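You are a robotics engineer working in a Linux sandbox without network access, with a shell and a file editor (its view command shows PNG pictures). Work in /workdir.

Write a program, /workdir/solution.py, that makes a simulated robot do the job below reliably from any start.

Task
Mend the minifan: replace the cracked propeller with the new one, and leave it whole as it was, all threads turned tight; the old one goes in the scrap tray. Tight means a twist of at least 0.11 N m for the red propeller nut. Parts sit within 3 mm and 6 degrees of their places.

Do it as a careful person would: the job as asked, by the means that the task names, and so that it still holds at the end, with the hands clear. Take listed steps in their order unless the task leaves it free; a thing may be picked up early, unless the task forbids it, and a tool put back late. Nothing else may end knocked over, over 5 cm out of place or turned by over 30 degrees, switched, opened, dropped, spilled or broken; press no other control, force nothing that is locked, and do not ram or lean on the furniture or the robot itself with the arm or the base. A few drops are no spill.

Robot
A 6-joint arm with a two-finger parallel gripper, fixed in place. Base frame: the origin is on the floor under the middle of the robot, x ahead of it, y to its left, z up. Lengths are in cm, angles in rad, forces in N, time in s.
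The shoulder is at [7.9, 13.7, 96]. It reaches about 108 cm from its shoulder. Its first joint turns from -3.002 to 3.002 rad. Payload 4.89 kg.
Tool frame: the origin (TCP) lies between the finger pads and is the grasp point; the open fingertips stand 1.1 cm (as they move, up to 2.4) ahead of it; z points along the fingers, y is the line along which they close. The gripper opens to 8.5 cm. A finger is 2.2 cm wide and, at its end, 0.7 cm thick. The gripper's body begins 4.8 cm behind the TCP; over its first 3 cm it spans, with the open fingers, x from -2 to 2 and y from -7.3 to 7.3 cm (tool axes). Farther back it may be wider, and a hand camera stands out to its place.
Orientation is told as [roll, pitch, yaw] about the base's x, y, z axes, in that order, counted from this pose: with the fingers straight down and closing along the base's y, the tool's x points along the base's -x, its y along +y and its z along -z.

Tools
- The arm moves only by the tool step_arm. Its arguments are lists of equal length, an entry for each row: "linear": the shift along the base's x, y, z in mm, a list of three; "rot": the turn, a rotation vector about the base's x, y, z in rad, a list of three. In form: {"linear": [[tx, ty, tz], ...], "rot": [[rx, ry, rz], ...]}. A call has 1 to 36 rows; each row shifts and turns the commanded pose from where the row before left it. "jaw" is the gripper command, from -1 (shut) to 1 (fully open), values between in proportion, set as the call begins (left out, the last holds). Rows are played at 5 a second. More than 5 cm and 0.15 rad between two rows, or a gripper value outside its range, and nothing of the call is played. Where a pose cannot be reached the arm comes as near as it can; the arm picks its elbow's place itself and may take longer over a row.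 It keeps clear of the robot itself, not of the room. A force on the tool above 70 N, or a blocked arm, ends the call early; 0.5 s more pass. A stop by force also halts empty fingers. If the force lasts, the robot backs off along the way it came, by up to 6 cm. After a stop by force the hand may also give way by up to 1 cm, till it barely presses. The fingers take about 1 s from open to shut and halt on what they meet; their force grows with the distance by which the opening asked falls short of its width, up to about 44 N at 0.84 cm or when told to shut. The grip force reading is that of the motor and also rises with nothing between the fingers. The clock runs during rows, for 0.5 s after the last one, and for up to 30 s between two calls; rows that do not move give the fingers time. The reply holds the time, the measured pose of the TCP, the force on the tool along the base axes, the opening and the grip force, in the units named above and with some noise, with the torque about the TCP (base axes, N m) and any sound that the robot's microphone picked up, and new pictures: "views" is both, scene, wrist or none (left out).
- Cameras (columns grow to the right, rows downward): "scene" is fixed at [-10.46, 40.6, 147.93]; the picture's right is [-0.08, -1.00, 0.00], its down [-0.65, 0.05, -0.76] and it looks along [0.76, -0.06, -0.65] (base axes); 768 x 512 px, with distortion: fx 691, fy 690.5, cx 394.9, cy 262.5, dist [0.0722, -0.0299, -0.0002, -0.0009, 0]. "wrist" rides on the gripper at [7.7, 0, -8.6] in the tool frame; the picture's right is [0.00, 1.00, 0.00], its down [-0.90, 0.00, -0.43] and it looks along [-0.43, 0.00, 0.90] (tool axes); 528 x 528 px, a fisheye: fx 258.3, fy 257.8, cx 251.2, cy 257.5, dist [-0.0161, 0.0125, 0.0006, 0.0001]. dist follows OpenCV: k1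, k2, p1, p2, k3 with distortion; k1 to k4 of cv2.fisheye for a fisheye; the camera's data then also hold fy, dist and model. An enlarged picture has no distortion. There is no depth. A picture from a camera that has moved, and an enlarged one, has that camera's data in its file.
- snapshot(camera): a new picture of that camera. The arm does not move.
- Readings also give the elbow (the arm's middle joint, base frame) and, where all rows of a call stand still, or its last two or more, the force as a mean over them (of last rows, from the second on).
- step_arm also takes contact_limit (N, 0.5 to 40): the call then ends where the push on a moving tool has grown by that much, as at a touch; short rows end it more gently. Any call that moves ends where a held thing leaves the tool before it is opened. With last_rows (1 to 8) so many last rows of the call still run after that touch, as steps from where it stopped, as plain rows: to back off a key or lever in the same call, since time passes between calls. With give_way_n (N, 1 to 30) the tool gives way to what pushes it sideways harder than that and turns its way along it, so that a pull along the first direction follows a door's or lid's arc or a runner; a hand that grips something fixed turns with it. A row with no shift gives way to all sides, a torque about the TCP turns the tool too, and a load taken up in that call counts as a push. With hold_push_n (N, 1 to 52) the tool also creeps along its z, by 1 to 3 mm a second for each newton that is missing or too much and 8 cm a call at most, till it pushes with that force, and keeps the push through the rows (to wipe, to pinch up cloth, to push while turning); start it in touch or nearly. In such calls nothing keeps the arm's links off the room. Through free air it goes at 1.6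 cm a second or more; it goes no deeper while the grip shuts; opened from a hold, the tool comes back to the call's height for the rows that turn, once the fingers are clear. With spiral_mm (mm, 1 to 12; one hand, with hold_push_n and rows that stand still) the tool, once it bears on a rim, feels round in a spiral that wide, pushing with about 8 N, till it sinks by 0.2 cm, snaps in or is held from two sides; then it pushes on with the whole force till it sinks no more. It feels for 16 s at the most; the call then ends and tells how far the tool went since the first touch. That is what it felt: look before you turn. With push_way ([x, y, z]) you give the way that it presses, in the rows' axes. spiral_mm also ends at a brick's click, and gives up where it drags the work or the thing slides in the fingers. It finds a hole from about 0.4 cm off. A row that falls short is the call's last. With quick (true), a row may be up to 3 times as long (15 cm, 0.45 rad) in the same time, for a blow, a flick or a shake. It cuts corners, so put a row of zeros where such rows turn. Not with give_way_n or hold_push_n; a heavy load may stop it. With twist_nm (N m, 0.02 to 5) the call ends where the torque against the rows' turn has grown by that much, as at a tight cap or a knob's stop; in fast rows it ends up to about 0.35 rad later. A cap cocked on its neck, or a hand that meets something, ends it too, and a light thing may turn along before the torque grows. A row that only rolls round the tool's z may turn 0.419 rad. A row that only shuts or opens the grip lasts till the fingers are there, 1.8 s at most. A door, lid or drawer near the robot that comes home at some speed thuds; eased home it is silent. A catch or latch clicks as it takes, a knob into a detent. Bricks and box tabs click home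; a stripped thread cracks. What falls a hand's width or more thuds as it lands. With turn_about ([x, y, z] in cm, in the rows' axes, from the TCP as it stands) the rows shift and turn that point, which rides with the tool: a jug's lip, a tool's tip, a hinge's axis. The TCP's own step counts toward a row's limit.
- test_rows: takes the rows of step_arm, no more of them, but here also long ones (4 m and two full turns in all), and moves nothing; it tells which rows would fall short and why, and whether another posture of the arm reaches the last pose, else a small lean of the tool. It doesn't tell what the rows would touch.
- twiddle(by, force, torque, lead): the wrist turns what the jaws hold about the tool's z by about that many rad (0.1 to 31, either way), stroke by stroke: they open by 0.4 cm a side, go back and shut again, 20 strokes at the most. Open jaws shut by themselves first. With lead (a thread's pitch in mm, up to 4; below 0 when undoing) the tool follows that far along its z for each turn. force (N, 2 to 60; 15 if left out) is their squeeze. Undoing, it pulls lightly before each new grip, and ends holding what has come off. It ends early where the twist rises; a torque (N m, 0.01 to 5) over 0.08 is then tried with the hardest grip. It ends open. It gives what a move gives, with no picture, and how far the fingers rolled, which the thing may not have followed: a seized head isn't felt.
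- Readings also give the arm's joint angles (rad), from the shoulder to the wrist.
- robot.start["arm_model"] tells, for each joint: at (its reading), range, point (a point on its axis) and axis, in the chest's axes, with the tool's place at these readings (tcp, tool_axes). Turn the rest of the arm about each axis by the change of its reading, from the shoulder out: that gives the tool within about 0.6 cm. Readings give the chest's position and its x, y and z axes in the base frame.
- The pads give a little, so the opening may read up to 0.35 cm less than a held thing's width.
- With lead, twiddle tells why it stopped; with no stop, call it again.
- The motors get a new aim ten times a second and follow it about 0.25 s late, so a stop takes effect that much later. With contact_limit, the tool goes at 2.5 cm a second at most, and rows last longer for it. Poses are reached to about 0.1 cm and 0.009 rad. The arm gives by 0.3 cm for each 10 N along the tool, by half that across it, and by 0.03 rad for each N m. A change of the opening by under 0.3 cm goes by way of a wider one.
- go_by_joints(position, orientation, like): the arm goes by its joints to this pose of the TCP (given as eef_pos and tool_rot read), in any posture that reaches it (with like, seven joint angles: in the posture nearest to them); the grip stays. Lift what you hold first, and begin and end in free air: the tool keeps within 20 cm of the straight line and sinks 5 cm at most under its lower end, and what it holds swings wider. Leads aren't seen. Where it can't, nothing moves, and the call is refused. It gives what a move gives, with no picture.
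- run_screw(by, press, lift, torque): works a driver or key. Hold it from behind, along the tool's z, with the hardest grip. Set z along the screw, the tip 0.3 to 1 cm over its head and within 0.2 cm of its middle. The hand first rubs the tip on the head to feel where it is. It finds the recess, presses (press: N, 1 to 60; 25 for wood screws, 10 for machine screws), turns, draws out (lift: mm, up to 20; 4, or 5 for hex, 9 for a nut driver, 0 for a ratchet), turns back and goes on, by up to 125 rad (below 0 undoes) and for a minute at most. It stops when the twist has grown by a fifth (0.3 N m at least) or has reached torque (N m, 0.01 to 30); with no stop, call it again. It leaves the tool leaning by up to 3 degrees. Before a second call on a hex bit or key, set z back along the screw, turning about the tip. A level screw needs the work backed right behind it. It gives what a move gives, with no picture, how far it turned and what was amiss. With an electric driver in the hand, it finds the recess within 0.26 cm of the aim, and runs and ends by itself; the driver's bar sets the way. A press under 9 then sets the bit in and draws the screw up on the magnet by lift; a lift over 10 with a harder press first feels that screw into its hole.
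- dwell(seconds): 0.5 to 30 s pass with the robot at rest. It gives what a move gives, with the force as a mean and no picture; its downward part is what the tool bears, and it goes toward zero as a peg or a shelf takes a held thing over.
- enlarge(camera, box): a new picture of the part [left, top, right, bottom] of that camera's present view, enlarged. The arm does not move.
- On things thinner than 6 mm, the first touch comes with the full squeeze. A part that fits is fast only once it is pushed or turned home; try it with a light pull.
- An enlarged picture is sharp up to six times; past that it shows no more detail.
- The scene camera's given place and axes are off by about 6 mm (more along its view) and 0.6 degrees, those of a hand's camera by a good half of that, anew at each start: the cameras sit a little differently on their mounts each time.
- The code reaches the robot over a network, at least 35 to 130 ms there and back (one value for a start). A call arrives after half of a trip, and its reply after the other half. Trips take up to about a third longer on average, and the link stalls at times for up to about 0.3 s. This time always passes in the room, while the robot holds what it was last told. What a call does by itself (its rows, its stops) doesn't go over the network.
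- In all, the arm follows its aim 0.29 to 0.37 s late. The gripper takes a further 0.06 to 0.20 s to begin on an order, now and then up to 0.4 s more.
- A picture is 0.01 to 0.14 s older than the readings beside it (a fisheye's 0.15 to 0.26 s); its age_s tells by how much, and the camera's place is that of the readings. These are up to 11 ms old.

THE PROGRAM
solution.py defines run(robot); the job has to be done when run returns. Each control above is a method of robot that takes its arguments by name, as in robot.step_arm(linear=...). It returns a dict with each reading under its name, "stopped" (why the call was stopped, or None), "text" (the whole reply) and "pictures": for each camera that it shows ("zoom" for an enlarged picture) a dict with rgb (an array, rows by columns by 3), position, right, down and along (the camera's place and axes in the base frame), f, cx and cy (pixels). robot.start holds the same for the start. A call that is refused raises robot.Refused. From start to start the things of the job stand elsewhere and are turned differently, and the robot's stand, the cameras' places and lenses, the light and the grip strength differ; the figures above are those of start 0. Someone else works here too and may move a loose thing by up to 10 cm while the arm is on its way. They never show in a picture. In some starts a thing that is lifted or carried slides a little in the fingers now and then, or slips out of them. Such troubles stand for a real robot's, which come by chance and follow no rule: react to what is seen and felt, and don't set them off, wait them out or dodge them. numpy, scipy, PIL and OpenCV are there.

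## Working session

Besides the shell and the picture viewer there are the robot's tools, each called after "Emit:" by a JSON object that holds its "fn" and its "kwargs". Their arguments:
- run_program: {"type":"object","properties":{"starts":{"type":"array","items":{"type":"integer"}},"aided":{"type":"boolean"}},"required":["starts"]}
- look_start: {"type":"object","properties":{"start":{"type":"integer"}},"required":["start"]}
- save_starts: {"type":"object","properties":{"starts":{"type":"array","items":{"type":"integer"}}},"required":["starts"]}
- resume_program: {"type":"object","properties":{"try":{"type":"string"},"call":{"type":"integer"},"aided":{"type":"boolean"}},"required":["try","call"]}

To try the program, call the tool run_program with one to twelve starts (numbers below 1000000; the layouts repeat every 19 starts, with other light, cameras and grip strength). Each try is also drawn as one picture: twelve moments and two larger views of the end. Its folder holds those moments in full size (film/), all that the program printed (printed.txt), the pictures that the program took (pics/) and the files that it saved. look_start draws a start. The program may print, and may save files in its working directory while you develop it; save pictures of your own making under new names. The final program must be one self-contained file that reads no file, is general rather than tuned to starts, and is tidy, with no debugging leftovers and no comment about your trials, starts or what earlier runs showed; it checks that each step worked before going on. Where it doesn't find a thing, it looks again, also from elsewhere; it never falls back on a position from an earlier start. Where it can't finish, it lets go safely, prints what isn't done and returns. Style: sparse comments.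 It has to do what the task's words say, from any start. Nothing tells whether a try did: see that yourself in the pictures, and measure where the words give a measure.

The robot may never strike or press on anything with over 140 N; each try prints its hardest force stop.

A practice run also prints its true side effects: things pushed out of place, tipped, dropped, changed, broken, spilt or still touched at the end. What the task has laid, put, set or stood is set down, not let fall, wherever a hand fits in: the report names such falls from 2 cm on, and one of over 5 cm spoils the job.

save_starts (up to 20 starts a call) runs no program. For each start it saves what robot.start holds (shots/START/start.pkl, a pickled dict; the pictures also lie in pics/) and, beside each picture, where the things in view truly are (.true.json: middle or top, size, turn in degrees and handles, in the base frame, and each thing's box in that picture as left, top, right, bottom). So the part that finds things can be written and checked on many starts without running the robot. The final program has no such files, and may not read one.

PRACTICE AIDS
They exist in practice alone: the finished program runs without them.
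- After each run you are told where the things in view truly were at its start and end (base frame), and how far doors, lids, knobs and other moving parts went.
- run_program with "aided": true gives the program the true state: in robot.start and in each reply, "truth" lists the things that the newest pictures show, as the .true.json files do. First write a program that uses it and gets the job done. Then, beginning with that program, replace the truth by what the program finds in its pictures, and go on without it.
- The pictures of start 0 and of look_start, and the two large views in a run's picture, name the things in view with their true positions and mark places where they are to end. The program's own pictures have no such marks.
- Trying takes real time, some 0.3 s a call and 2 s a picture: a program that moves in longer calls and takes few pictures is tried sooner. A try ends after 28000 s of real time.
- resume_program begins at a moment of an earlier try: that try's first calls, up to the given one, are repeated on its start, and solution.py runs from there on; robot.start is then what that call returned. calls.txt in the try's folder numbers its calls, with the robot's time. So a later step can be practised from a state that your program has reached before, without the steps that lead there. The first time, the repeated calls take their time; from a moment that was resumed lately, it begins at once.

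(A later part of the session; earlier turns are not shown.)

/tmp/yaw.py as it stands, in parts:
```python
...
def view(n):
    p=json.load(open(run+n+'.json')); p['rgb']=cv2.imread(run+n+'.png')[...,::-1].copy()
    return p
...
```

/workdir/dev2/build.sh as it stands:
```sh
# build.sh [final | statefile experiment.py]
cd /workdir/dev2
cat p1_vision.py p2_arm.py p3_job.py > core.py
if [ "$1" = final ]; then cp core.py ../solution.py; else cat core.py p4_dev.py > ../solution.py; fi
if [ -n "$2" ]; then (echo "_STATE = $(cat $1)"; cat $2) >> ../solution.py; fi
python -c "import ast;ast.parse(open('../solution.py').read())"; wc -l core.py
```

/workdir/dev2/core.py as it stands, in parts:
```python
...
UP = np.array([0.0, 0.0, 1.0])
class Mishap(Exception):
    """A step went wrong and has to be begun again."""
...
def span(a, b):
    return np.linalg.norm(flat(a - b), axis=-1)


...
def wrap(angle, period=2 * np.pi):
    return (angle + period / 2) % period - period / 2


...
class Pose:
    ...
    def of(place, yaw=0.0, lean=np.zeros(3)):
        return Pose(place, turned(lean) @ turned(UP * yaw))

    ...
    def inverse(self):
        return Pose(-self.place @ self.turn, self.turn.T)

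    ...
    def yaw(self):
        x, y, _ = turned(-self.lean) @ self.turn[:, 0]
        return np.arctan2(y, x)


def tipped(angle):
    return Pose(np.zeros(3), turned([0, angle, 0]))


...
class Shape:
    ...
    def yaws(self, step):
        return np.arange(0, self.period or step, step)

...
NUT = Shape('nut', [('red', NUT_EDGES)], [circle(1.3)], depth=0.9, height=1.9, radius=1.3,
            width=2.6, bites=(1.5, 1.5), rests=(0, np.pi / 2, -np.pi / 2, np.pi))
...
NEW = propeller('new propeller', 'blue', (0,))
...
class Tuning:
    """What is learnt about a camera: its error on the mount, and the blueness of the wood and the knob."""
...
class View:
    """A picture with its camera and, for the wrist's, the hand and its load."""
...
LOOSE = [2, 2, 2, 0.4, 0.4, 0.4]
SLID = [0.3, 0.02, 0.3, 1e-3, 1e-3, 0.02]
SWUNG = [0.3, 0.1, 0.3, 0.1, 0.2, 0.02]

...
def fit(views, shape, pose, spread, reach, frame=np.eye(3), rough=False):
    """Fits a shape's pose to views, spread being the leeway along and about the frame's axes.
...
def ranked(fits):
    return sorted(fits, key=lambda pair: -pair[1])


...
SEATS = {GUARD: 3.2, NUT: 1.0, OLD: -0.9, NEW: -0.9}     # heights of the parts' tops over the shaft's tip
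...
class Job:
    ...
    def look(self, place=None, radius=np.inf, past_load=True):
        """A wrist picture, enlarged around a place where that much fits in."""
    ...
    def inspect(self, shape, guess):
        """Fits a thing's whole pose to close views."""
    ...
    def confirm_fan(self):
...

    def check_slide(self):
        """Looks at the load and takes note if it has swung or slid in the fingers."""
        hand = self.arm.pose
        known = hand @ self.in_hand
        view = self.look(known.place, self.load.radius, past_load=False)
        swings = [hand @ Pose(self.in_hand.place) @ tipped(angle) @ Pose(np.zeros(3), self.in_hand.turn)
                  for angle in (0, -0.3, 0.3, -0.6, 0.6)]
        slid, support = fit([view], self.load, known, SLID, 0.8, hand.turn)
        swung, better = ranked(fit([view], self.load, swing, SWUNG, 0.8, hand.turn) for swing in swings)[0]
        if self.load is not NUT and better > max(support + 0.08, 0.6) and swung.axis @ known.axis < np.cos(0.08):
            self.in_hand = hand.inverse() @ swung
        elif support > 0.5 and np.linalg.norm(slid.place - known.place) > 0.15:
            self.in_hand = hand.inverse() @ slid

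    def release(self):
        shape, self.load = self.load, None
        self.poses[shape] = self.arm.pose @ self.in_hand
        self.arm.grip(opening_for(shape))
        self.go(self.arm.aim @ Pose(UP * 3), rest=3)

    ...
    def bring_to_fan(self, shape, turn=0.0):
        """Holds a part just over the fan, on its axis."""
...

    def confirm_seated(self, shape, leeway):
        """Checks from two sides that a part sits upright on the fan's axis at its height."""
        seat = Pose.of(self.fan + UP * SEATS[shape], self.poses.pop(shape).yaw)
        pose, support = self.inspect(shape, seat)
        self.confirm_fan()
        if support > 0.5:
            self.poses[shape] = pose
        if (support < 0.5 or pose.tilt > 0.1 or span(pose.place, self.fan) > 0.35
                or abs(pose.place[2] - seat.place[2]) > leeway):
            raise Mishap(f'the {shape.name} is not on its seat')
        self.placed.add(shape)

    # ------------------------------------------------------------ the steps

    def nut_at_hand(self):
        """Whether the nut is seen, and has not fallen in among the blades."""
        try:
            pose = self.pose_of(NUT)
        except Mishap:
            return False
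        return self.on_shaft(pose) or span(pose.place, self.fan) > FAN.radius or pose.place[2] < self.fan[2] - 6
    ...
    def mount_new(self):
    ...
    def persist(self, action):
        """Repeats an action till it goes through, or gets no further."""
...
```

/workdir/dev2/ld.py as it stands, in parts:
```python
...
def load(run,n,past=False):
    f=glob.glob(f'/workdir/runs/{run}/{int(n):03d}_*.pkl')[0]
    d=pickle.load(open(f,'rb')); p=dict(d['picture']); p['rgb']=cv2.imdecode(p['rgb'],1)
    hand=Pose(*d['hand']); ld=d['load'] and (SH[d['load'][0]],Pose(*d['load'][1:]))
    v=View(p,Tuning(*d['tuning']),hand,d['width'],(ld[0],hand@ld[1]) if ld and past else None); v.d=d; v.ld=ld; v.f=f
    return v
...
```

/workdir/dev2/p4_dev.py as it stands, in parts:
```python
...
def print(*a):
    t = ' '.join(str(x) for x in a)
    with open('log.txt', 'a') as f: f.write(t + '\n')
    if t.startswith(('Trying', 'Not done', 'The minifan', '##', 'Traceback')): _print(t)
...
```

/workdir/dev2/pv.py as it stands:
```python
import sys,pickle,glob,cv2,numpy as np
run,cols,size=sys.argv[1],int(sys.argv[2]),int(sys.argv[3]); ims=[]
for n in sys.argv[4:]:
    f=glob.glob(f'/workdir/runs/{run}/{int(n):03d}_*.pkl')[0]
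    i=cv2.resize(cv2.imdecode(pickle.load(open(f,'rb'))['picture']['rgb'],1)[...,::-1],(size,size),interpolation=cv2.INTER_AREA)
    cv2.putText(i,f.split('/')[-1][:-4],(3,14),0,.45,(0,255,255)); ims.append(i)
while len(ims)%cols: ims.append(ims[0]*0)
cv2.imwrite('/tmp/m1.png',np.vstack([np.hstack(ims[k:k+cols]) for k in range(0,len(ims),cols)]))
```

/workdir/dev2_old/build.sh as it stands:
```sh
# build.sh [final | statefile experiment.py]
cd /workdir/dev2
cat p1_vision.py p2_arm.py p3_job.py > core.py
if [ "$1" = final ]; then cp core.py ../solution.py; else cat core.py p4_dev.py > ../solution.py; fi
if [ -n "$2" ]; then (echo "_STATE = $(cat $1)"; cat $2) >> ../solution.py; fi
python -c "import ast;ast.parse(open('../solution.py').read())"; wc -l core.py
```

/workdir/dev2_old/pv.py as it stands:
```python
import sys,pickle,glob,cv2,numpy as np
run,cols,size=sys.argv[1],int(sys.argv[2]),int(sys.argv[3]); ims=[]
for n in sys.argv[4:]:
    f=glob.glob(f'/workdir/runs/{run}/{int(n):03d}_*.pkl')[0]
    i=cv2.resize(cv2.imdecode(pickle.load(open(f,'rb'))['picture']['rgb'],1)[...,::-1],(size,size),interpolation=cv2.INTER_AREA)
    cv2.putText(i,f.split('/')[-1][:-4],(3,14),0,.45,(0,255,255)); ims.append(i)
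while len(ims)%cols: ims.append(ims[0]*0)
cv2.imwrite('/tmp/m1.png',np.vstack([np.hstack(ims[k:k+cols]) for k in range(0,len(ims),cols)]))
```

View /tmp/m1.png

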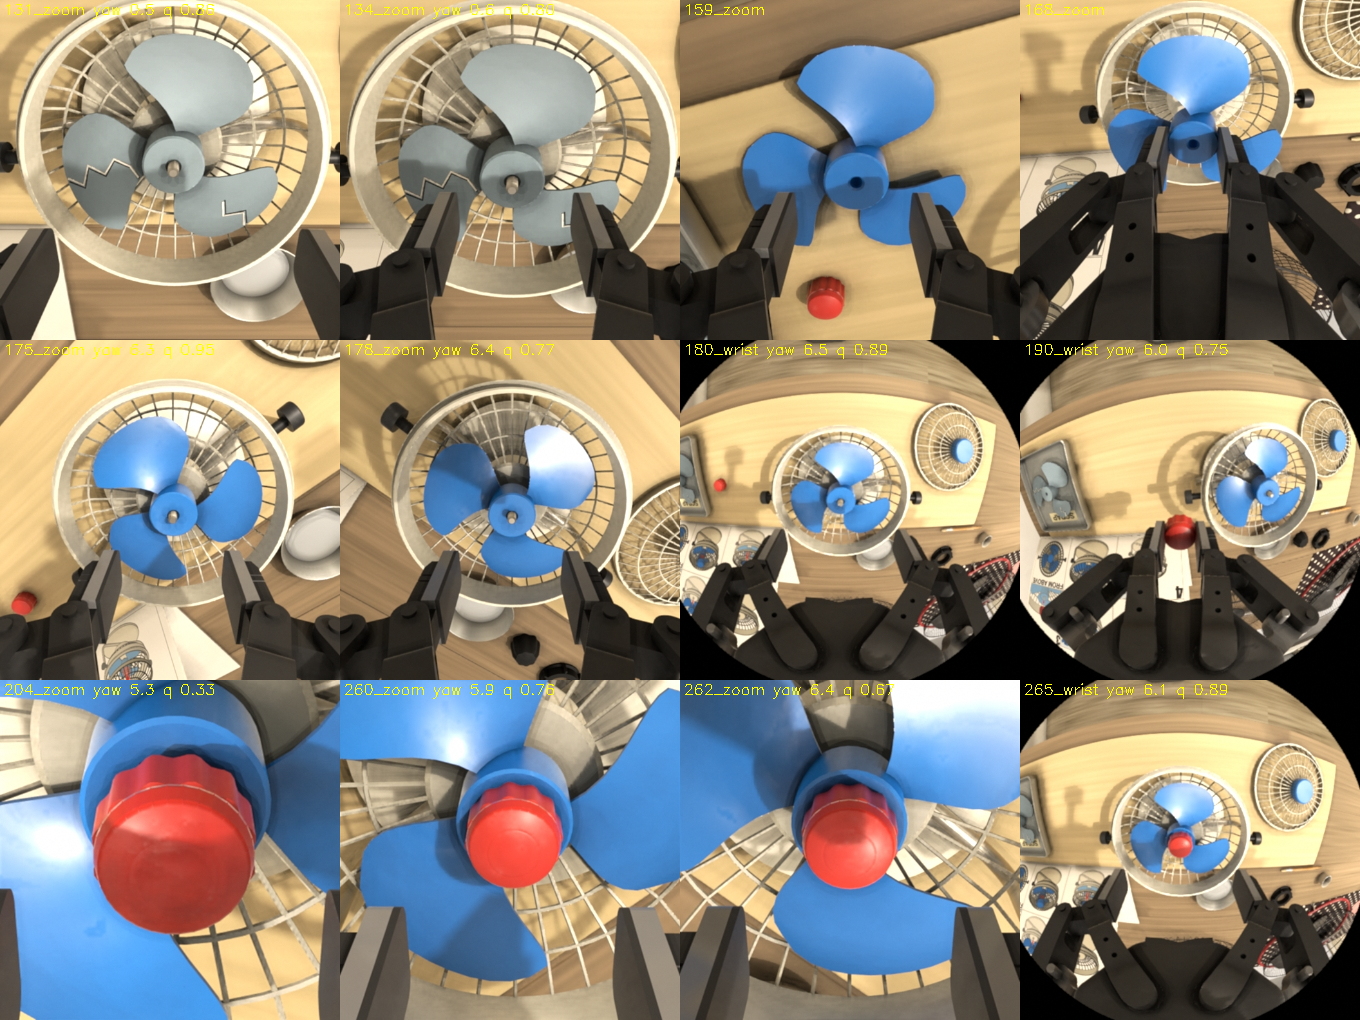

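```bash
cd /workdir; cat > /tmp/yaw2.py <<'E'
exec(open('/tmp/yaw.py').read().split("for n,shape in")[0])
from scipy.spatial.transform import Rotation
import pickle
# hand pose from the camera pose
p0=view('000_wrist'); 
def cam(p): return c.Pose(p['position'], np.array([p[k] for k in ('right','down','along')],float).T)
import glob
d=pickle.load(open(sorted(glob.glob('/workdir/runs/036_start75666/*check_slide*.pkl'))[0],'rb'))
rel=cam(d['picture']).inverse()@c.Pose(*d['hand']); print(d['picture'].keys())
for f in sorted(glob.glob('/workdir/runs/036_start75666/*.pkl')):
    d=pickle.load(open(f,'rb')); print(f.split('/')[-1], d['hand'][0].round(2), np.degrees(c.Pose(*d['hand']).yaw).round(1), np.round(d['picture']['position'],2), d['load'] and (d['load'][0], np.degrees(c.Pose(d['load'][1],d['load'][2]).yaw).round(1)))
for n in ('159_zoom','165_wrist','168_zoom'):
    p=view(n); print(n,p['position'],p['right'],p['along'])
v=c.View(view('159_zoom'),t)
r=c.ranked(c.fit([v],c.NEW,c.Pose.of([66.5,50.25,75.35],y),c.LYING,1.0) for y in c.NEW.yaws(0.2))[0]; print(r[0].place,np.degrees(c.wrap(r[0].yaw,2.0944)),r[1])
E
python /tmp/yaw2.py
```

```text
    CAL [58.27,71.06,87.25] q 0.94 [0.075,0.178,-0.561,0.002,0.002,-0.003] [-0.22,0.4] ERR [-0.03,-0.04,0.05] truetilt 0 yaw 0.0 true 0.0

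dict_keys(['position', 'right', 'down', 'along', 'f', 'cx', 'cy', 'fy', 'dist', 'model', 'age_s', 'rgb'])
001_find_guard-survey.pkl [ 60.26  57.33 108.66] 36.7 [ 54.04  52.76 117.39] None
002_find_guard-survey.pkl [ 54.48  68.31 108.51] 45.8 [ 49.12  62.8  117.27] None
003_survey.pkl [58.26 70.68 98.88] 44.7 [ 52.77  65.27 107.58] None
004_survey.pkl [58.1  70.7  91.35] 131.0 [ 60.5   67.84 102.38] None
005_survey.pkl [58.48 70.97 91.4 ] 130.9 [64.7  63.72 97.95] None
006_survey.pkl [58.16 71.11 91.41] 45.0 [ 52.69  65.69 100.16] None
007_survey.pkl [58.16 70.88 91.35] -41.3 [50.96 77.15 97.95] None
008_survey.pkl [58.15 70.88 91.33] -41.1 [ 55.31  73.36 102.37] None
009_confirm-grasp.pkl [58.12 71.   91.28] 44.7 [ 52.61  65.58 100.02] None
010_check_slide-set_down.pkl [38.61 81.06 81.86] 48.1 [33.49 75.34 90.6 ] ('guard', np.float64(-45.0))
011_confirm-set_down.pkl [38.58 81.06 81.46] 48.2 [33.44 75.36 90.21] None
012_confirm-grasp.pkl [58.26 71.06 88.95] 44.9 [52.73 65.63 97.67] None
013_check_slide-set_down.pkl [75.95 54.56 79.29] 29.7 [69.24 50.75 88.01] ('nut', np.float64(0.0))
014_confirm-set_down.pkl [75.76 54.46 78.35] 29.2 [69.04 50.72 87.11] None
015_confirm_fan-uncover_old.pkl [58.2  71.22 91.3 ] 45.2 [ 52.72  65.84 100.04] None
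016_uncover_old.pkl [58.2  71.22 91.3 ] 45.2 [ 52.72  65.84 100.04] None
017_confirm-grasp.pkl [58.28 71.21 87.57] 45.2 [52.79 65.78 96.32] None
018_confirm-scrap_old.pkl [85.67 41.69 91.41] 19.6 [ 78.36  39.09 100.15] ('cracked propeller', np.float64(-44.5))
019_check_slide-set_down.pkl [84.33 42.05 80.81] 19.5 [77.05 39.51 89.56] ('cracked propeller', np.float64(-44.5))
020_confirm-set_down.pkl [85.22 40.85 80.96] -36.3 [80.82 44.01 91.28] None
021_confirm_fan.pkl [58.33 71.05 91.44] 44.6 [ 52.79  65.69 100.16] None
022_confirm-grasp.pkl [66.5  50.18 79.92] 29.7 [59.79 46.42 88.67] None
023_bring_to_fan-mount_new.pkl [69.82 59.58 91.49] 34.1 [ 63.42  55.21 100.21] ('new propeller', np.float64(80.1))
024_check_slide-bring_to_fan.pkl [58.37 71.1  89.19] 40.5 [52.52 66.08 97.96] ('new propeller', np.float64(80.1))
025_close_views-inspect.pkl [58.33 71.1  91.27] 4.9 [ 50.59  70.42 100.01] None
026_close_views-inspect.pkl [58.31 71.1  91.3 ] 84.8 [ 57.54  63.39 100.04] None
027_confirm_fan-confirm_seated.pkl [58.33 71.09 91.3 ] 44.9 [ 52.79  65.63 100.03] None
028_confirm-grasp.pkl [75.73 54.41 78.77] 29.5 [69.01 50.61 87.55] None
029_bring_to_fan-start_nut.pkl [65.89 63.33 91.36] 37.6 [ 59.76  58.66 100.09] ('nut', np.float64(0.6))
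030_check_slide-bring_to_fan.pkl [58.22 70.96 88.04] -154.8 [65.18 74.21 96.76] ('nut', np.float64(0.6))
031_confirm-start_nut.pkl [58.24 71.08 89.21] -115.4 [61.47 77.97 97.98] None
032_confirm-grasp.pkl [58.29 71.07 89.46] 45.0 [52.82 65.62 98.18] None
033_close_views-inspect.pkl [58.27 71.05 91.39] 4.5 [ 50.55  70.39 100.1 ] None
034_close_views-inspect.pkl [58.28 71.08 91.41] 84.9 [ 57.55  63.43 100.14] None
035_confirm_fan-confirm_seated.pkl [58.28 71.09 91.43] 45.2 [ 52.81  65.63 100.15] None
036_confirm-grasp.pkl [38.72 81.18 81.45] 59.2 [34.75 74.61 90.21] None
037_bring_to_fan-mount_guard.pkl [44.52 81.47 91.33] 56.2 [ 40.21  75.08 100.09] ('guard', np.float64(-56.2))
038_check_slide-bring_to_fan.pkl [58.31 71.04 91.15] 56.2 [54.03 64.67 99.88] ('guard', np.float64(-56.2))
039_close_views-inspect.pkl [58.25 71.05 93.06] 4.6 [ 50.52  70.39 101.76] None
040_close_views-inspect.pkl [58.23 71.04 93.09] 84.9 [ 57.52  63.39 101.81] None
041_confirm_fan-confirm_seated.pkl [58.24 71.1  91.27] 44.9 [ 52.78  65.7  100.01] None
159_zoom [59.87, 46.32, 88.67] [-0.4988, 0.8667, 0.0025] [0.3693, 0.2151, -0.9041]
165_wrist [63.41, 55.26, 100.14] [-0.5615, 0.8274, 0.0031] [0.3577, 0.2461, -0.9008]
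168_zoom [52.51, 66.0, 97.97] [-0.6457, 0.7636, 0.0028] [0.3275, 0.2801, -0.9024]
[66.49476186 50.25994058 75.35001032] -10.200742618813575 0.868421052631579
```

```bash
cd /workdir; cat > /tmp/yaw3.py <<'E'
exec(open('/tmp/yaw.py').read().split("for n,shape in")[0])
import pickle,glob
def cam(p): return c.Pose(p['position'], np.array([p[k] for k in ('right','down','along')],float).T)
d=pickle.load(open('/workdir/runs/036_start75666/023_bring_to_fan-mount_new.pkl','rb'))
rel=cam(d['picture']).inverse()@c.Pose(*d['hand']); inh=c.Pose(d['load'][1],d['load'][2])
def go(p,hand,name):
    v=c.View(p,t,hand,3.3); known=hand@inh
    for nm,sp in (('SLID',c.SLID),('SWUNG',c.SWUNG),('yawfree',[0.3,0.02,0.3,1e-3,1e-3,0.2])):
        pose,q=c.fit([v],c.NEW,known,sp,0.8,hand.turn); h=hand.inverse()@pose
        print(name,nm,h.place.round(2),'yaw in hand %.1f (was %.1f) world %.1f tilt %.1f q %.2f'%(np.degrees(h.yaw),np.degrees(inh.yaw),np.degrees(c.wrap(pose.yaw,2.0944)),np.degrees(h.tilt),q))
p=view('165_wrist'); go(p,cam(p)@rel,'035/165')
d2=pickle.load(open('/workdir/runs/036_start75666/024_check_slide-bring_to_fan.pkl','rb'))
rel2=cam(d2['picture']).inverse()@c.Pose(*d2['hand'])
p=view('168_zoom'); go(p,cam(p)@rel2,'035/168')
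for dd,n in ((d,'036/23'),(d2,'036/24')):
    p=dict(dd['picture']); p['rgb']=cv2.imdecode(p['rgb'],1); go(p,c.Pose(*dd['hand']),n)
E
python /tmp/yaw3.py; sed -n 118,150p runs/035_start75666/calls.txt | paste - - -;  grep -A14 "PIC 23" runs/036_start75666/log.txt | cut -c1-200; grep -B12 "PIC 23" runs/036_start75666/log.txt | cut -c1-200
```

```text
    CAL [58.27,71.06,87.25] q 0.94 [0.075,0.178,-0.561,0.002,0.002,-0.003] [-0.22,0.4] ERR [-0.03,-0.04,0.05] truetilt 0 yaw 0.0 true 0.0

035/165 SLID [-0.03 -0.   -1.47] yaw in hand 80.0 (was 80.1) world -5.9 tilt 0.0 q 0.93
035/165 SWUNG [-0.02 -0.01 -1.49] yaw in hand 80.0 (was 80.1) world -5.8 tilt 0.0 q 0.94
035/165 yawfree [-0.03 -0.   -1.47] yaw in hand 80.0 (was 80.1) world -5.9 tilt 0.0 q 0.93
035/168 SLID [-0.   -0.   -1.71] yaw in hand 80.5 (was 80.1) world 0.7 tilt 0.0 q 0.24
035/168 SWUNG [ 0.04 -0.05 -1.47] yaw in hand 81.0 (was 80.1) world 1.2 tilt 8.5 q 0.53
035/168 yawfree [-0.01 -0.   -1.5 ] yaw in hand 86.4 (was 80.1) world 6.5 tilt 0.0 q 0.91
036/23 SLID [-0.05 -0.   -1.42] yaw in hand 80.0 (was 80.1) world -5.9 tilt 0.0 q 0.93
036/23 SWUNG [-0.05 -0.01 -1.44] yaw in hand 80.0 (was 80.1) world -5.9 tilt 0.5 q 0.94
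036/23 yawfree [-0.05 -0.   -1.42] yaw in hand 79.9 (was 80.1) world -6.0 tilt 0.0 q 0.91
036/24 SLID [-0.03 -0.   -1.47] yaw in hand 80.3 (was 80.1) world 0.8 tilt 0.0 q 0.93
036/24 SWUNG [-0.04  0.   -1.45] yaw in hand 80.3 (was 80.1) world 0.8 tilt 0.5 q 0.93
036/24 yawfree [-0.03 -0.   -1.47] yaw in hand 80.3 (was 80.1) world 0.9 tilt 0.0 q 0.93
118 208.3 s step_arm	119 210.0 s step_arm	120 211.9 s step_arm
121 213.2 s step_arm	122 214.7 s step_arm	123 214.8 s enlarge
124 216.2 s step_arm	125 219.3 s step_arm	126 219.3 s snapshot
127 222.0 s step_arm	128 227.9 s step_arm	129 227.9 s enlarge
130 228.8 s step_arm	131 230.5 s step_arm	132 232.0 s step_arm
133 233.7 s step_arm	134 235.6 s step_arm	135 235.7 s snapshot
136 237.4 s step_arm	137 239.6 s step_arm	138 239.6 s enlarge
139 241.2 s step_arm	140 245.5 s step_arm	141 246.8 s step_arm
142 248.3 s step_arm	143 250.6 s step_arm	144 250.6 s enlarge
145 254.1 s step_arm	146 254.2 s enlarge	147 256.6 s step_arm
148 256.6 s snapshot	149 259.4 s step_arm	150 265.7 s step_arm
  PIC 23 bring_to_fan<mount_new
    fit bring_to_fan<mount_new fan [58.11,71.3,84.05] moved [-0.19,0.25,0.0] tilt 0.0 q 0.62 ERR [-0.19,0.2,0.05] truetilt 0 yaw 0.0 true 0.0
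 240.3 travel<bring_to_fan n5  [58.34,71.09,91.38] y0.71 e[0.01,0.01,0.03] F[0.4,-0.3,0.0] T0.01 w3.36  
 242.5 travel<bring_to_fan n4 c [58.37,71.1,89.19] y0.71 e[0.04,0.02,0.02] F[1.0,-0.9,-0.5] T0.00 w3.36  
  PIC 24 check_slide<bring_to_fan
    SLIDE new propeller [-0.05,0.0,-1.52] tilt 0.0 was [-0.05,0.0,-1.52] true [-0.02,-0.03,-1.49] 0
 244.2 travel<bring_to_fan n4 c [58.37,71.1,89.19] y0.71 e[0.04,0.02,0.02] F[-0.4,0.1,-0.7] T-0.01 w3.36  
 248.5 lower<mount_new n18 c [58.4,71.09,84.68] y0.71 e[0.07,0.01,0.81] F[0.7,0.2,0.5] T0.00 w3.36 row 18: the force on the tool 
 249.8 release<mount_new n1 j [58.4,71.09,84.67] y0.71 e[0.07,0.01,-0.01] F[-0.1,-0.7,-0.4] T-0.03 w4.93  
 251.3 release<mount_new n4  [58.38,71.09,87.68] y0.71 e[0.02,0.01,0.0] F[0.4,-0.8,-0.8] T-0.01 w4.93  
 253.6 travel<close_views n8  [58.33,71.1,91.27] y0.08 e[0.03,0.05,-0.08] F[-0.2,1.2,0.6] T0.00 w5.01  
  PIC 25 close_views<inspect
 257.1 travel<close_views n14  [58.31,71.1,91.3] y1.48 e[0.01,0.05,-0.05] F[-0.2,0.0,-0.6] T0.01 w5.01  
  PIC 26 close_views<inspect
    ANY inspect<confirm_seated new propeller [58.4,71.05,83.14] from [58.3,71.1,83.1] axis [0.01,0.0,1.0] tilt 0.6 q 0.85 ERR [0.03,-0.02,0.04] truetilt 0 yaw 0.8 true 0.0
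  PIC 21 confirm_fan
    fit confirm_fan fan [58.27,70.98,84.05] moved [-0.02,-0.07,-0.0] tilt 0.0 q 0.88 ERR [-0.03,-0.12,0.05] truetilt 0 yaw -0.0 true 0.0
STATE 126 mount_new
 224.9 travel<grasp n6 j [66.55,50.1,91.49] y0.52 e[0.14,0.01,0.14] F[-0.7,0.1,0.7] T0.04 w5.03  
 230.8 travel<grasp n6 cj [66.5,50.18,79.92] y0.52 e[0.09,0.09,0.06] F[0.3,-0.1,-0.4] T0.00 w5.03  
  PIC 22 confirm<grasp
    fit confirm<grasp new propeller [66.51,50.26,75.35] moved [0.1,0.17,0.0] tilt 0.0 q 0.96 ERR [-0.02,0.01,0.05] truetilt 0 yaw -10.2 true -10.0
 231.8 grasp<fetch n1  [66.52,50.29,79.08] y0.52 e[0.01,0.03,0.02] F[0.1,-0.3,-0.1] T0.01 w5.03  
 233.4 grasp<fetch n5 c [66.53,50.31,76.85] y0.52 e[0.02,0.05,-0.01] F[0.5,0.8,0.0] T0.02 w5.03  
 234.9 grasp<fetch n1 j [66.53,50.32,76.87] y0.52 e[0.02,0.05,0.01] F[0.1,0.6,0.3] T0.00 w3.36  
 236.6 fetch<bring_to_fan n5  [66.46,50.37,91.44] y0.52 e[-0.06,0.1,0.09] F[-0.3,-0.1,-0.1] T-0.01 w3.36  
 238.5 travel<bring_to_fan n6  [69.82,59.58,91.49] y0.60 e[0.08,0.0,0.14] F[0.3,-1.1,-0.6] T-0.01 w3.36  
  PIC 23 bring_to_fan<mount_new
```

```bash
cd /workdir; cat > solution.py <<'E'
def run(robot):
    print(robot.start['stopped'])
    print(robot.start['text'])
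E
```

```text
(no output)
```

Emit:
{"fn": "resume_program", "kwargs": {"try": "035_start31342", "call": 148}}

```text
start 31342: the program ran to its end; ended at 281 s after 0 calls; force stops 0; side effects: none; picture: runs/037_start31342/film.png
truly, at the start (base frame, cm): new propeller middle [69.2, 52.7, 74.1], turned -45.0 degrees; red propeller nut middle [54.8, 67.5, 84.1], turned -45.0 degrees; small wire guard middle [54.8, 67.5, 85.0], turned -45.0 degrees; cracked propeller middle [54.7, 67.2, 81.9], turned -45.0 degrees; scrap tray top [80.9, 38.6, 73.3], turned -45.0 degrees
truly, at the end (base frame, cm): new propeller middle [70.0, 57.6, 74.1], turned -34.0 degrees; red propeller nut middle [57.3, 50.8, 73.8], turned -130.0 degrees; small wire guard middle [35.1, 79.6, 75.1], turned -40.0 degrees; cracked propeller middle [80.7, 38.2, 74.5], turned -62.0 degrees; scrap tray top [81.0, 38.6, 73.3], turned -45.0 degrees; repair board middle [58.3, 61.2, 72.4], turned -45.0 degrees; desk minifan middle [54.8, 67.6, 78.4], turned -45.0 degrees; minifan leaflet middle [92.0, 58.8, 85.3], turned -45.0 degrees; scrap tray middle [81.0, 38.6, 74.0], turned -45.0 degrees; right table drawer middle [71.4, 50.6, 61.1], slid to 0.0 (shut 0.0, open 30.0); steel parts dish middle [60.8, 84.9, 73.3], turned -45.0 degrees; spinner nut middle [55.1, 93.4, 73.3], turned -45.0 degrees
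truly, parts that move: left table drawer slides from 0 (shut) to 300 (open) mm: 0 at the start, 0 to 0 on the way, 0 at the end; right table drawer slides from 0 (shut) to 300 (open) mm: 0 at the start, 0 to 0 on the way, 0 at the end; rim ring clip turns from 0 (shut) to 80 (open) degrees: 80 at the start, 80 to 80 on the way, 80 at the end
stopped in row 1: the held thing left the tool; the commanded pose is now the measured one
t: 280.7
eef_pos: [69.66, 58.24, 91.23]
tool_rot: [0.002, 0.005, 0.588]
wrist_force: [0.6, 0.1, -1.1]
wrist_torque: [-0.01, 0.02, -0.01]
width: 0.0
grip_force: 20.8
joint angles: [0.585, 1.021, 0.0, 0.62, 1.635, 1.569, -0.003]
elbow: [35.89, 20.47, 118.33]
joints allow a turn about the tool's z of: [2.967, -2.967]
chest position: [0.04, 0.01, 95.99]
chest axes: [[1.0, 0.0, -0.0002], [0.0, 1.0, -0.0001], [0.0002, 0.0001, 1.0]]
stopped in row 1: the held thing left the tool; the commanded pose is now the measured one
```

```bash
cd /workdir/dev2; sh build.sh final; cd ..; python dev2/pv.py 036_start75666 2 640 9 11 36 39
```

```text
1247 core.py
```

View /tmp/m1.png

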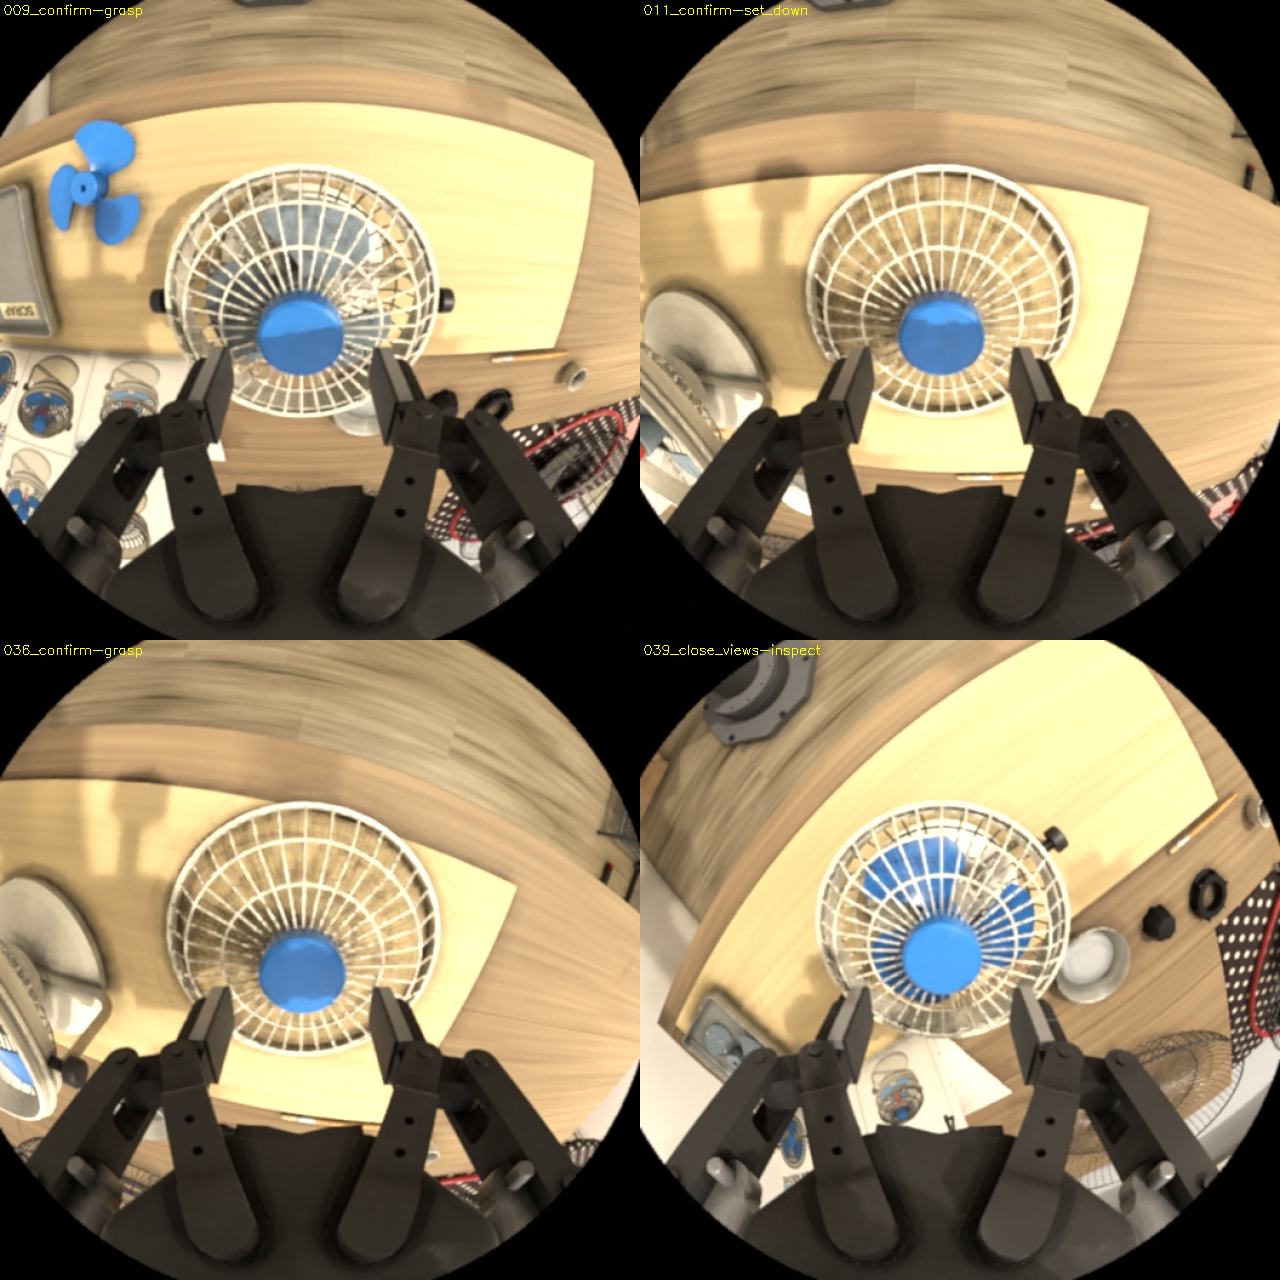

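```bash
cd /workdir/dev2; cp p1_vision.py p1_vision.035.py; cp p3_job.py p3_job.035.py
python - <<'E'
s=open('p1_vision.py').read()
s=s.replace("SLID = [0.3, 0.02, 0.3, 1e-3, 1e-3, 0.02]","SLID = [0.3, 0.02, 0.3, 1e-3, 1e-3, 0.2]").replace("SWUNG = [0.3, 0.1, 0.3, 0.1, 0.2, 0.02]","SWUNG = [0.3, 0.1, 0.3, 0.1, 0.2, 0.1]")
open('p1_vision.py','w').write(s)
s=open('p3_job.py').read()
old=s[s.index("    def check_slide(self):"):s.index("    def release(self):")]
new='''    def check_slide(self):
        """Looks at the load and takes note if it has swung, slid or turned in the fingers."""
        shape, hand = self.load, self.arm.pose
        known = hand @ self.in_hand
        view = self.look(known.place, shape.radius, past_load=False)
        turns = [known @ Pose.of(np.zeros(3), yaw) for yaw in ((0, -0.2, 0.2) if shape.period else (0,))]
        swings = [hand @ Pose(self.in_hand.place) @ tipped(angle) @ Pose(np.zeros(3), self.in_hand.turn)
                  for angle in (0, -0.3, 0.3, -0.6, 0.6)]
        slid, support = ranked(fit([view], shape, turn, SLID, 0.8, hand.turn) for turn in turns)[0]
        swung, better = ranked(fit([view], shape, swing, SWUNG, 0.8, hand.turn) for swing in swings)[0]
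        has_turned = shape.period and abs((known.inverse() @ slid).yaw) > 0.03
        if shape is not NUT and better > max(support + 0.08, 0.6) and swung.axis @ known.axis < np.cos(0.08):
            self.in_hand = hand.inverse() @ swung
        elif support > 0.5 and (has_turned or np.linalg.norm(slid.place - known.place) > 0.15):
            self.in_hand = hand.inverse() @ slid

'''
s=s.replace(old,new)
old=s[s.index("    def confirm_seated(self"):s.index("    # ------------------------------------------------------------ the steps")]
new='''    def confirm_seated(self, shape, leeway):
        """Checks from two sides that a part sits upright on the fan's axis at its height, blades as they were."""
        seat = Pose.of(self.fan + UP * SEATS[shape], self.poses.pop(shape).yaw)
        pose, support = self.inspect(shape, seat)
        self.confirm_fan()
        if support > 0.5:
            self.poses[shape] = pose
        if (support < 0.5 or pose.tilt > 0.1 or span(pose.place, self.fan) > 0.35
                or abs(pose.place[2] - seat.place[2]) > leeway
                or shape is NEW and abs(wrap(pose.yaw - self.blades, shape.period)) > 0.08):
            raise Mishap(f'the {shape.name} is not on its seat')
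        self.placed.add(shape)

'''
s=s.replace(old,new)
open('p3_job.py','w').write(s)
E
sh build.sh; awk 'length>120' core.py | wc -l
cat > /tmp/slide.py <<'E'
# replays check_slide offline with the old and the new code on all logged in-hand pictures
import sys, glob, pickle, cv2, numpy as np, importlib.util, types
from multiprocessing import Pool
def load(n,p):
    s=importlib.util.spec_from_file_location(n,p); m=importlib.util.module_from_spec(s); sys.modules[n]=m; s.loader.exec_module(m); return m
A=load('A','/workdir/dev2/final_035.py'); B=load('B','/workdir/dev2/core.py')
def one(a):
    f,dy=a
    d=pickle.load(open(f,'rb')); out=[]
    for c in (A,B):
        sh={x.name:x for x in (c.GUARD,c.NUT,c.OLD,c.NEW)}[d['load'][0]]
        if dy and not sh.period: return None
        p=dict(d['picture']); p['rgb']=cv2.imdecode(p['rgb'],1); hand=c.Pose(*d['hand'])
        j=c.Job.__new__(c.Job); j.load=sh; was=c.Pose(d['load'][1],d['load'][2]); j.in_hand=was@c.Pose.of(np.zeros(3),np.radians(dy))
        j.arm=types.SimpleNamespace(pose=hand); v=c.View(p,c.Tuning(*d['tuning']),hand,d['width']); j.look=lambda *a,**k:v
        j.check_slide(); r=was.inverse()@j.in_hand
        out.append((np.linalg.norm(r.place),np.degrees(r.tilt),np.degrees(r.yaw)))
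    return f,dy,sh.name,out
fs=sorted(f for f in glob.glob('/workdir/runs/03*/*check_slide*.pkl'))
print(len(fs))
with Pool(6) as P: R=[r for r in P.map(one,[(f,dy) for f in fs for dy in (0,-7,14,-20)]) if r]
for f,dy,n,o in R:
    if dy==0 and np.abs(np.subtract(*o)/[0.05,1,1]).max()>1: print(f[14:],n,np.round(o,2).tolist())
for n in ('new propeller','cracked propeller'):
    for dy in (0,-7,14,-20):
        x=np.array([o[1] for f,d,m,o in R if d==dy and m==n]); print(n,dy,len(x),'yaw err pct 50/90/100',np.percentile(abs(x[:,2]),[50,90,100]).round(1),'tilt>3:',(x[:,1]>3).sum())
E
OMP_NUM_THREADS=1 OPENBLAS_NUM_THREADS=1 timeout 550 python /tmp/slide.py
```

```text
1250 core.py
0
240
030_start19/030_check_slide-bring_to_fan.pkl nut [[0.21, 0.0, -0.04], [0.17, 0.0, -1.2]]
030_start21/013_check_slide-set_down.pkl nut [[0.2, 0.0, -0.02], [0.17, 0.0, -1.69]]
030_start23/013_check_slide-set_down.pkl nut [[0.25, 0.0, -0.05], [0.25, 0.0, -4.09]]
030_start24/018_check_slide-set_down.pkl cracked propeller [[0.0, 0.0, -0.0], [0.14, 0.01, 6.7]]
030_start25/019_check_slide-set_down.pkl cracked propeller [[0.0, 0.0, -0.0], [0.07, 0.02, 3.88]]
030_start28/013_check_slide-set_down.pkl nut [[0.18, 0.0, -0.0], [0.19, 0.0, -1.74]]
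030_start28/019_check_slide-set_down.pkl cracked propeller [[0.0, 0.0, -0.0], [0.1, 0.03, 2.92]]
030_start29/013_check_slide-set_down.pkl nut [[0.23, 0.0, 0.02], [0.23, 0.0, 1.15]]
032_start22/005_check_slide-set_down.pkl nut [[0.22, 0.0, 0.02], [0.22, 0.0, 2.59]]
032_start22/017_check_slide-set_down.pkl nut [[0.22, 0.0, 0.08], [0.21, 0.0, 2.82]]
032_start22/029_check_slide-set_down.pkl nut [[0.21, 0.0, -0.03], [0.21, 0.0, -2.12]]
032_start22/041_check_slide-set_down.pkl nut [[0.27, 0.0, -0.02], [0.26, 0.0, -2.3]]
033_start32/019_check_slide-set_down.pkl cracked propeller [[0.0, 0.0, 0.0], [0.1, 0.01, 3.92]]
033_start37/013_check_slide-set_down.pkl nut [[0.18, 0.0, -0.02], [0.18, 0.0, -1.6]]
033_start37/019_check_slide-set_down.pkl cracked propeller [[0.0, 0.0, 0.0], [0.1, 0.0, 4.87]]
033_start39/013_check_slide-set_down.pkl nut [[0.26, 0.0, 0.0], [0.26, 0.0, 2.47]]
033_start40/016_check_slide-set_down.pkl nut [[0.21, 0.0, -0.02], [0.2, 0.0, -1.22]]
033_start41/019_check_slide-set_down.pkl cracked propeller [[0.0, 0.0, 0.0], [0.21, 0.02, 5.24]]
033_start41/024_check_slide-bring_to_fan.pkl new propeller [[0.0, 0.0, 0.0], [0.09, 0.02, 3.05]]
034_start1007/019_check_slide-set_down.pkl cracked propeller [[0.0, 0.0, -0.0], [0.12, 0.01, 4.14]]
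034_start10402/030_check_slide-bring_to_fan.pkl nut [[0.15, 0.0, -0.0], [0.0, 0.0, 0.0]]
034_start11577/019_check_slide-set_down.pkl cracked propeller [[0.0, 0.0, -0.0], [0.03, 0.02, 2.9]]
034_start2149/019_check_slide-set_down.pkl cracked propeller [[0.0, 0.0, -0.0], [0.11, 0.01, 4.64]]
034_start5640/019_check_slide-set_down.pkl cracked propeller [[0.4, 12.27, 1.47], [0.08, 0.02, 5.1]]
034_start6763/013_check_slide-set_down.pkl nut [[0.26, 0.0, -0.03], [0.25, 0.0, -1.29]]
034_start7905/013_check_slide-set_down.pkl nut [[0.0, 0.0, 0.0], [0.16, 0.0, 1.62]]
034_start8094/019_check_slide-set_down.pkl cracked propeller [[0.0, 0.0, 0.0], [0.04, 0.03, 5.94]]
034_start9219/019_check_slide-set_down.pkl cracked propeller [[0.0, 0.0, 0.0], [0.05, 0.1, 2.95]]
036_start75666/019_check_slide-set_down.pkl cracked propeller [[0.32, 16.0, -3.49], [0.18, 0.04, -9.82]]
036_start75666/030_check_slide-bring_to_fan.pkl nut [[0.17, 0.0, 0.01], [0.17, 0.0, 1.29]]
new propeller 0 38 yaw err pct 50/90/100 [0.  0.1 3.1] tilt>3: 0
new propeller -7 38 yaw err pct 50/90/100 [0.2 0.8 2.8] tilt>3: 0
new propeller 14 38 yaw err pct 50/90/100 [0.3 1.  3.5] tilt>3: 0
new propeller -20 38 yaw err pct 50/90/100 [0.2 0.6 2.8] tilt>3: 0
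cracked propeller 0 38 yaw err pct 50/90/100 [0.  5.1 9.8] tilt>3: 0
cracked propeller -7 38 yaw err pct 50/90/100 [0.3 5.1 9.8] tilt>3: 0
cracked propeller 14 38 yaw err pct 50/90/100 [0.4 5.2 9.8] tilt>3: 0
cracked propeller -20 38 yaw err pct 50/90/100 [0.3 5.  9.8] tilt>3: 0
```

```bash
cd /workdir/dev2; cat > x_yaw.py <<'E'
def _experiment(job):
    bring, first = Job.bring_to_fan, [True]
    def wrong(self, shape, turn=0.0):
        off = 0.17 if shape is NEW and first and first.pop() else 0
        self.blades += off
        try: return bring(self, shape, turn)
        finally: self.blades -= off
    Job.bring_to_fan = wrong
    job.persist(job.mend); job.persist(job.withdraw); print('##', [s.name for s in job.placed])
E
ls ../runs/036_start75666/state*; sh build.sh ../runs/036_start75666/state_126_mount_new.txt x_yaw.py
```

```text
../runs/036_start75666/state_0_mend.txt
../runs/036_start75666/state_105_scrap_old.txt
../runs/036_start75666/state_126_mount_new.txt
../runs/036_start75666/state_148_start_nut.txt
../runs/036_start75666/state_169_tighten_nut.txt
../runs/036_start75666/state_18_uncover_old.txt
../runs/036_start75666/state_223_mount_guard.txt
../runs/036_start75666/state_244_withdraw.txt
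1250 core.py
```

Emit:
{"fn": "resume_program", "kwargs": {"try": "036_start75666", "call": 126, "aided": true}}

```text
start 75666: the program ran to its end; ended at 504 s after 146 calls; force stops 0; side effects: none; picture: runs/038_start75666/film.png
truly, at the start (base frame, cm): new propeller middle [66.4, 49.9, 74.1], turned -55.0 degrees; red propeller nut middle [58.3, 71.1, 84.1], turned -45.0 degrees; small wire guard middle [58.3, 71.1, 85.0], turned -45.0 degrees; cracked propeller middle [58.2, 70.7, 81.9], turned -45.0 degrees; scrap tray top [84.5, 42.1, 73.3], turned -45.0 degrees
truly, at the end (base frame, cm): new propeller middle [58.3, 70.7, 81.9], turned -45.0 degrees; red propeller nut middle [58.3, 71.1, 84.1], turned 41.0 degrees; small wire guard middle [58.3, 71.1, 85.0], turned -44.0 degrees; cracked propeller middle [83.9, 42.0, 74.5], turned -138.0 degrees; scrap tray top [84.5, 42.1, 73.3], turned -45.0 degrees; desk minifan middle [58.3, 71.1, 78.4], turned -45.0 degrees; repair board middle [61.8, 64.7, 72.4], turned -45.0 degrees; steel parts dish middle [64.3, 88.4, 73.3], turned -45.0 degrees
truly, parts that move: left table drawer slides from 0 (shut) to 300 (open) mm: 0 at the start, 0 to 0 on the way, 0 at the end; right table drawer slides from 0 (shut) to 300 (open) mm: 0 at the start, 0 to 0 on the way, 0 at the end; rim ring clip turns from 0 (shut) to 80 (open) degrees: 80 at the start, 80 to 80 on the way, 80 at the end
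Trying again: the new propeller is not on its seat.
## ['cracked propeller', 'nut', 'guard', 'new propeller']
```

```bash
cd /workdir/dev2; sh build.sh final; cp core.py final_039.py; cmp core.py ../solution.py && echo same; diff final_035.py ../solution.py
```

```text
1250 core.py
same
289,290c289,290
< SLID = [0.3, 0.02, 0.3, 1e-3, 1e-3, 0.02]
< SWUNG = [0.3, 0.1, 0.3, 0.1, 0.2, 0.02]
---
> SLID = [0.3, 0.02, 0.3, 1e-3, 1e-3, 0.2]
> SWUNG = [0.3, 0.1, 0.3, 0.1, 0.2, 0.1]
968,969c968,969
<         """Looks at the load and takes note if it has swung or slid in the fingers."""
<         hand = self.arm.pose
---
>         """Looks at the load and takes note if it has swung, slid or turned in the fingers."""
>         shape, hand = self.load, self.arm.pose
971c971,972
<         view = self.look(known.place, self.load.radius, past_load=False)
---
>         view = self.look(known.place, shape.radius, past_load=False)
>         turns = [known @ Pose.of(np.zeros(3), yaw) for yaw in ((0, -0.2, 0.2) if shape.period else (0,))]
974,976c975,978
<         slid, support = fit([view], self.load, known, SLID, 0.8, hand.turn)
<         swung, better = ranked(fit([view], self.load, swing, SWUNG, 0.8, hand.turn) for swing in swings)[0]
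<         if self.load is not NUT and better > max(support + 0.08, 0.6) and swung.axis @ known.axis < np.cos(0.08):
---
>         slid, support = ranked(fit([view], shape, turn, SLID, 0.8, hand.turn) for turn in turns)[0]
>         swung, better = ranked(fit([view], shape, swing, SWUNG, 0.8, hand.turn) for swing in swings)[0]
>         has_turned = shape.period and abs((known.inverse() @ slid).yaw) > 0.03
>         if shape is not NUT and better > max(support + 0.08, 0.6) and swung.axis @ known.axis < np.cos(0.08):
978c980
<         elif support > 0.5 and np.linalg.norm(slid.place - known.place) > 0.15:
---
>         elif support > 0.5 and (has_turned or np.linalg.norm(slid.place - known.place) > 0.15):
1096c1098
<         """Checks from two sides that a part sits upright on the fan's axis at its height."""
---
>         """Checks from two sides that a part sits upright on the fan's axis at its height, blades as they were."""
1103c1105,1106
<                 or abs(pose.place[2] - seat.place[2]) > leeway):
---
>                 or abs(pose.place[2] - seat.place[2]) > leeway
>                 or shape is NEW and abs(wrap(pose.yaw - self.blades, shape.period)) > 0.08):
```

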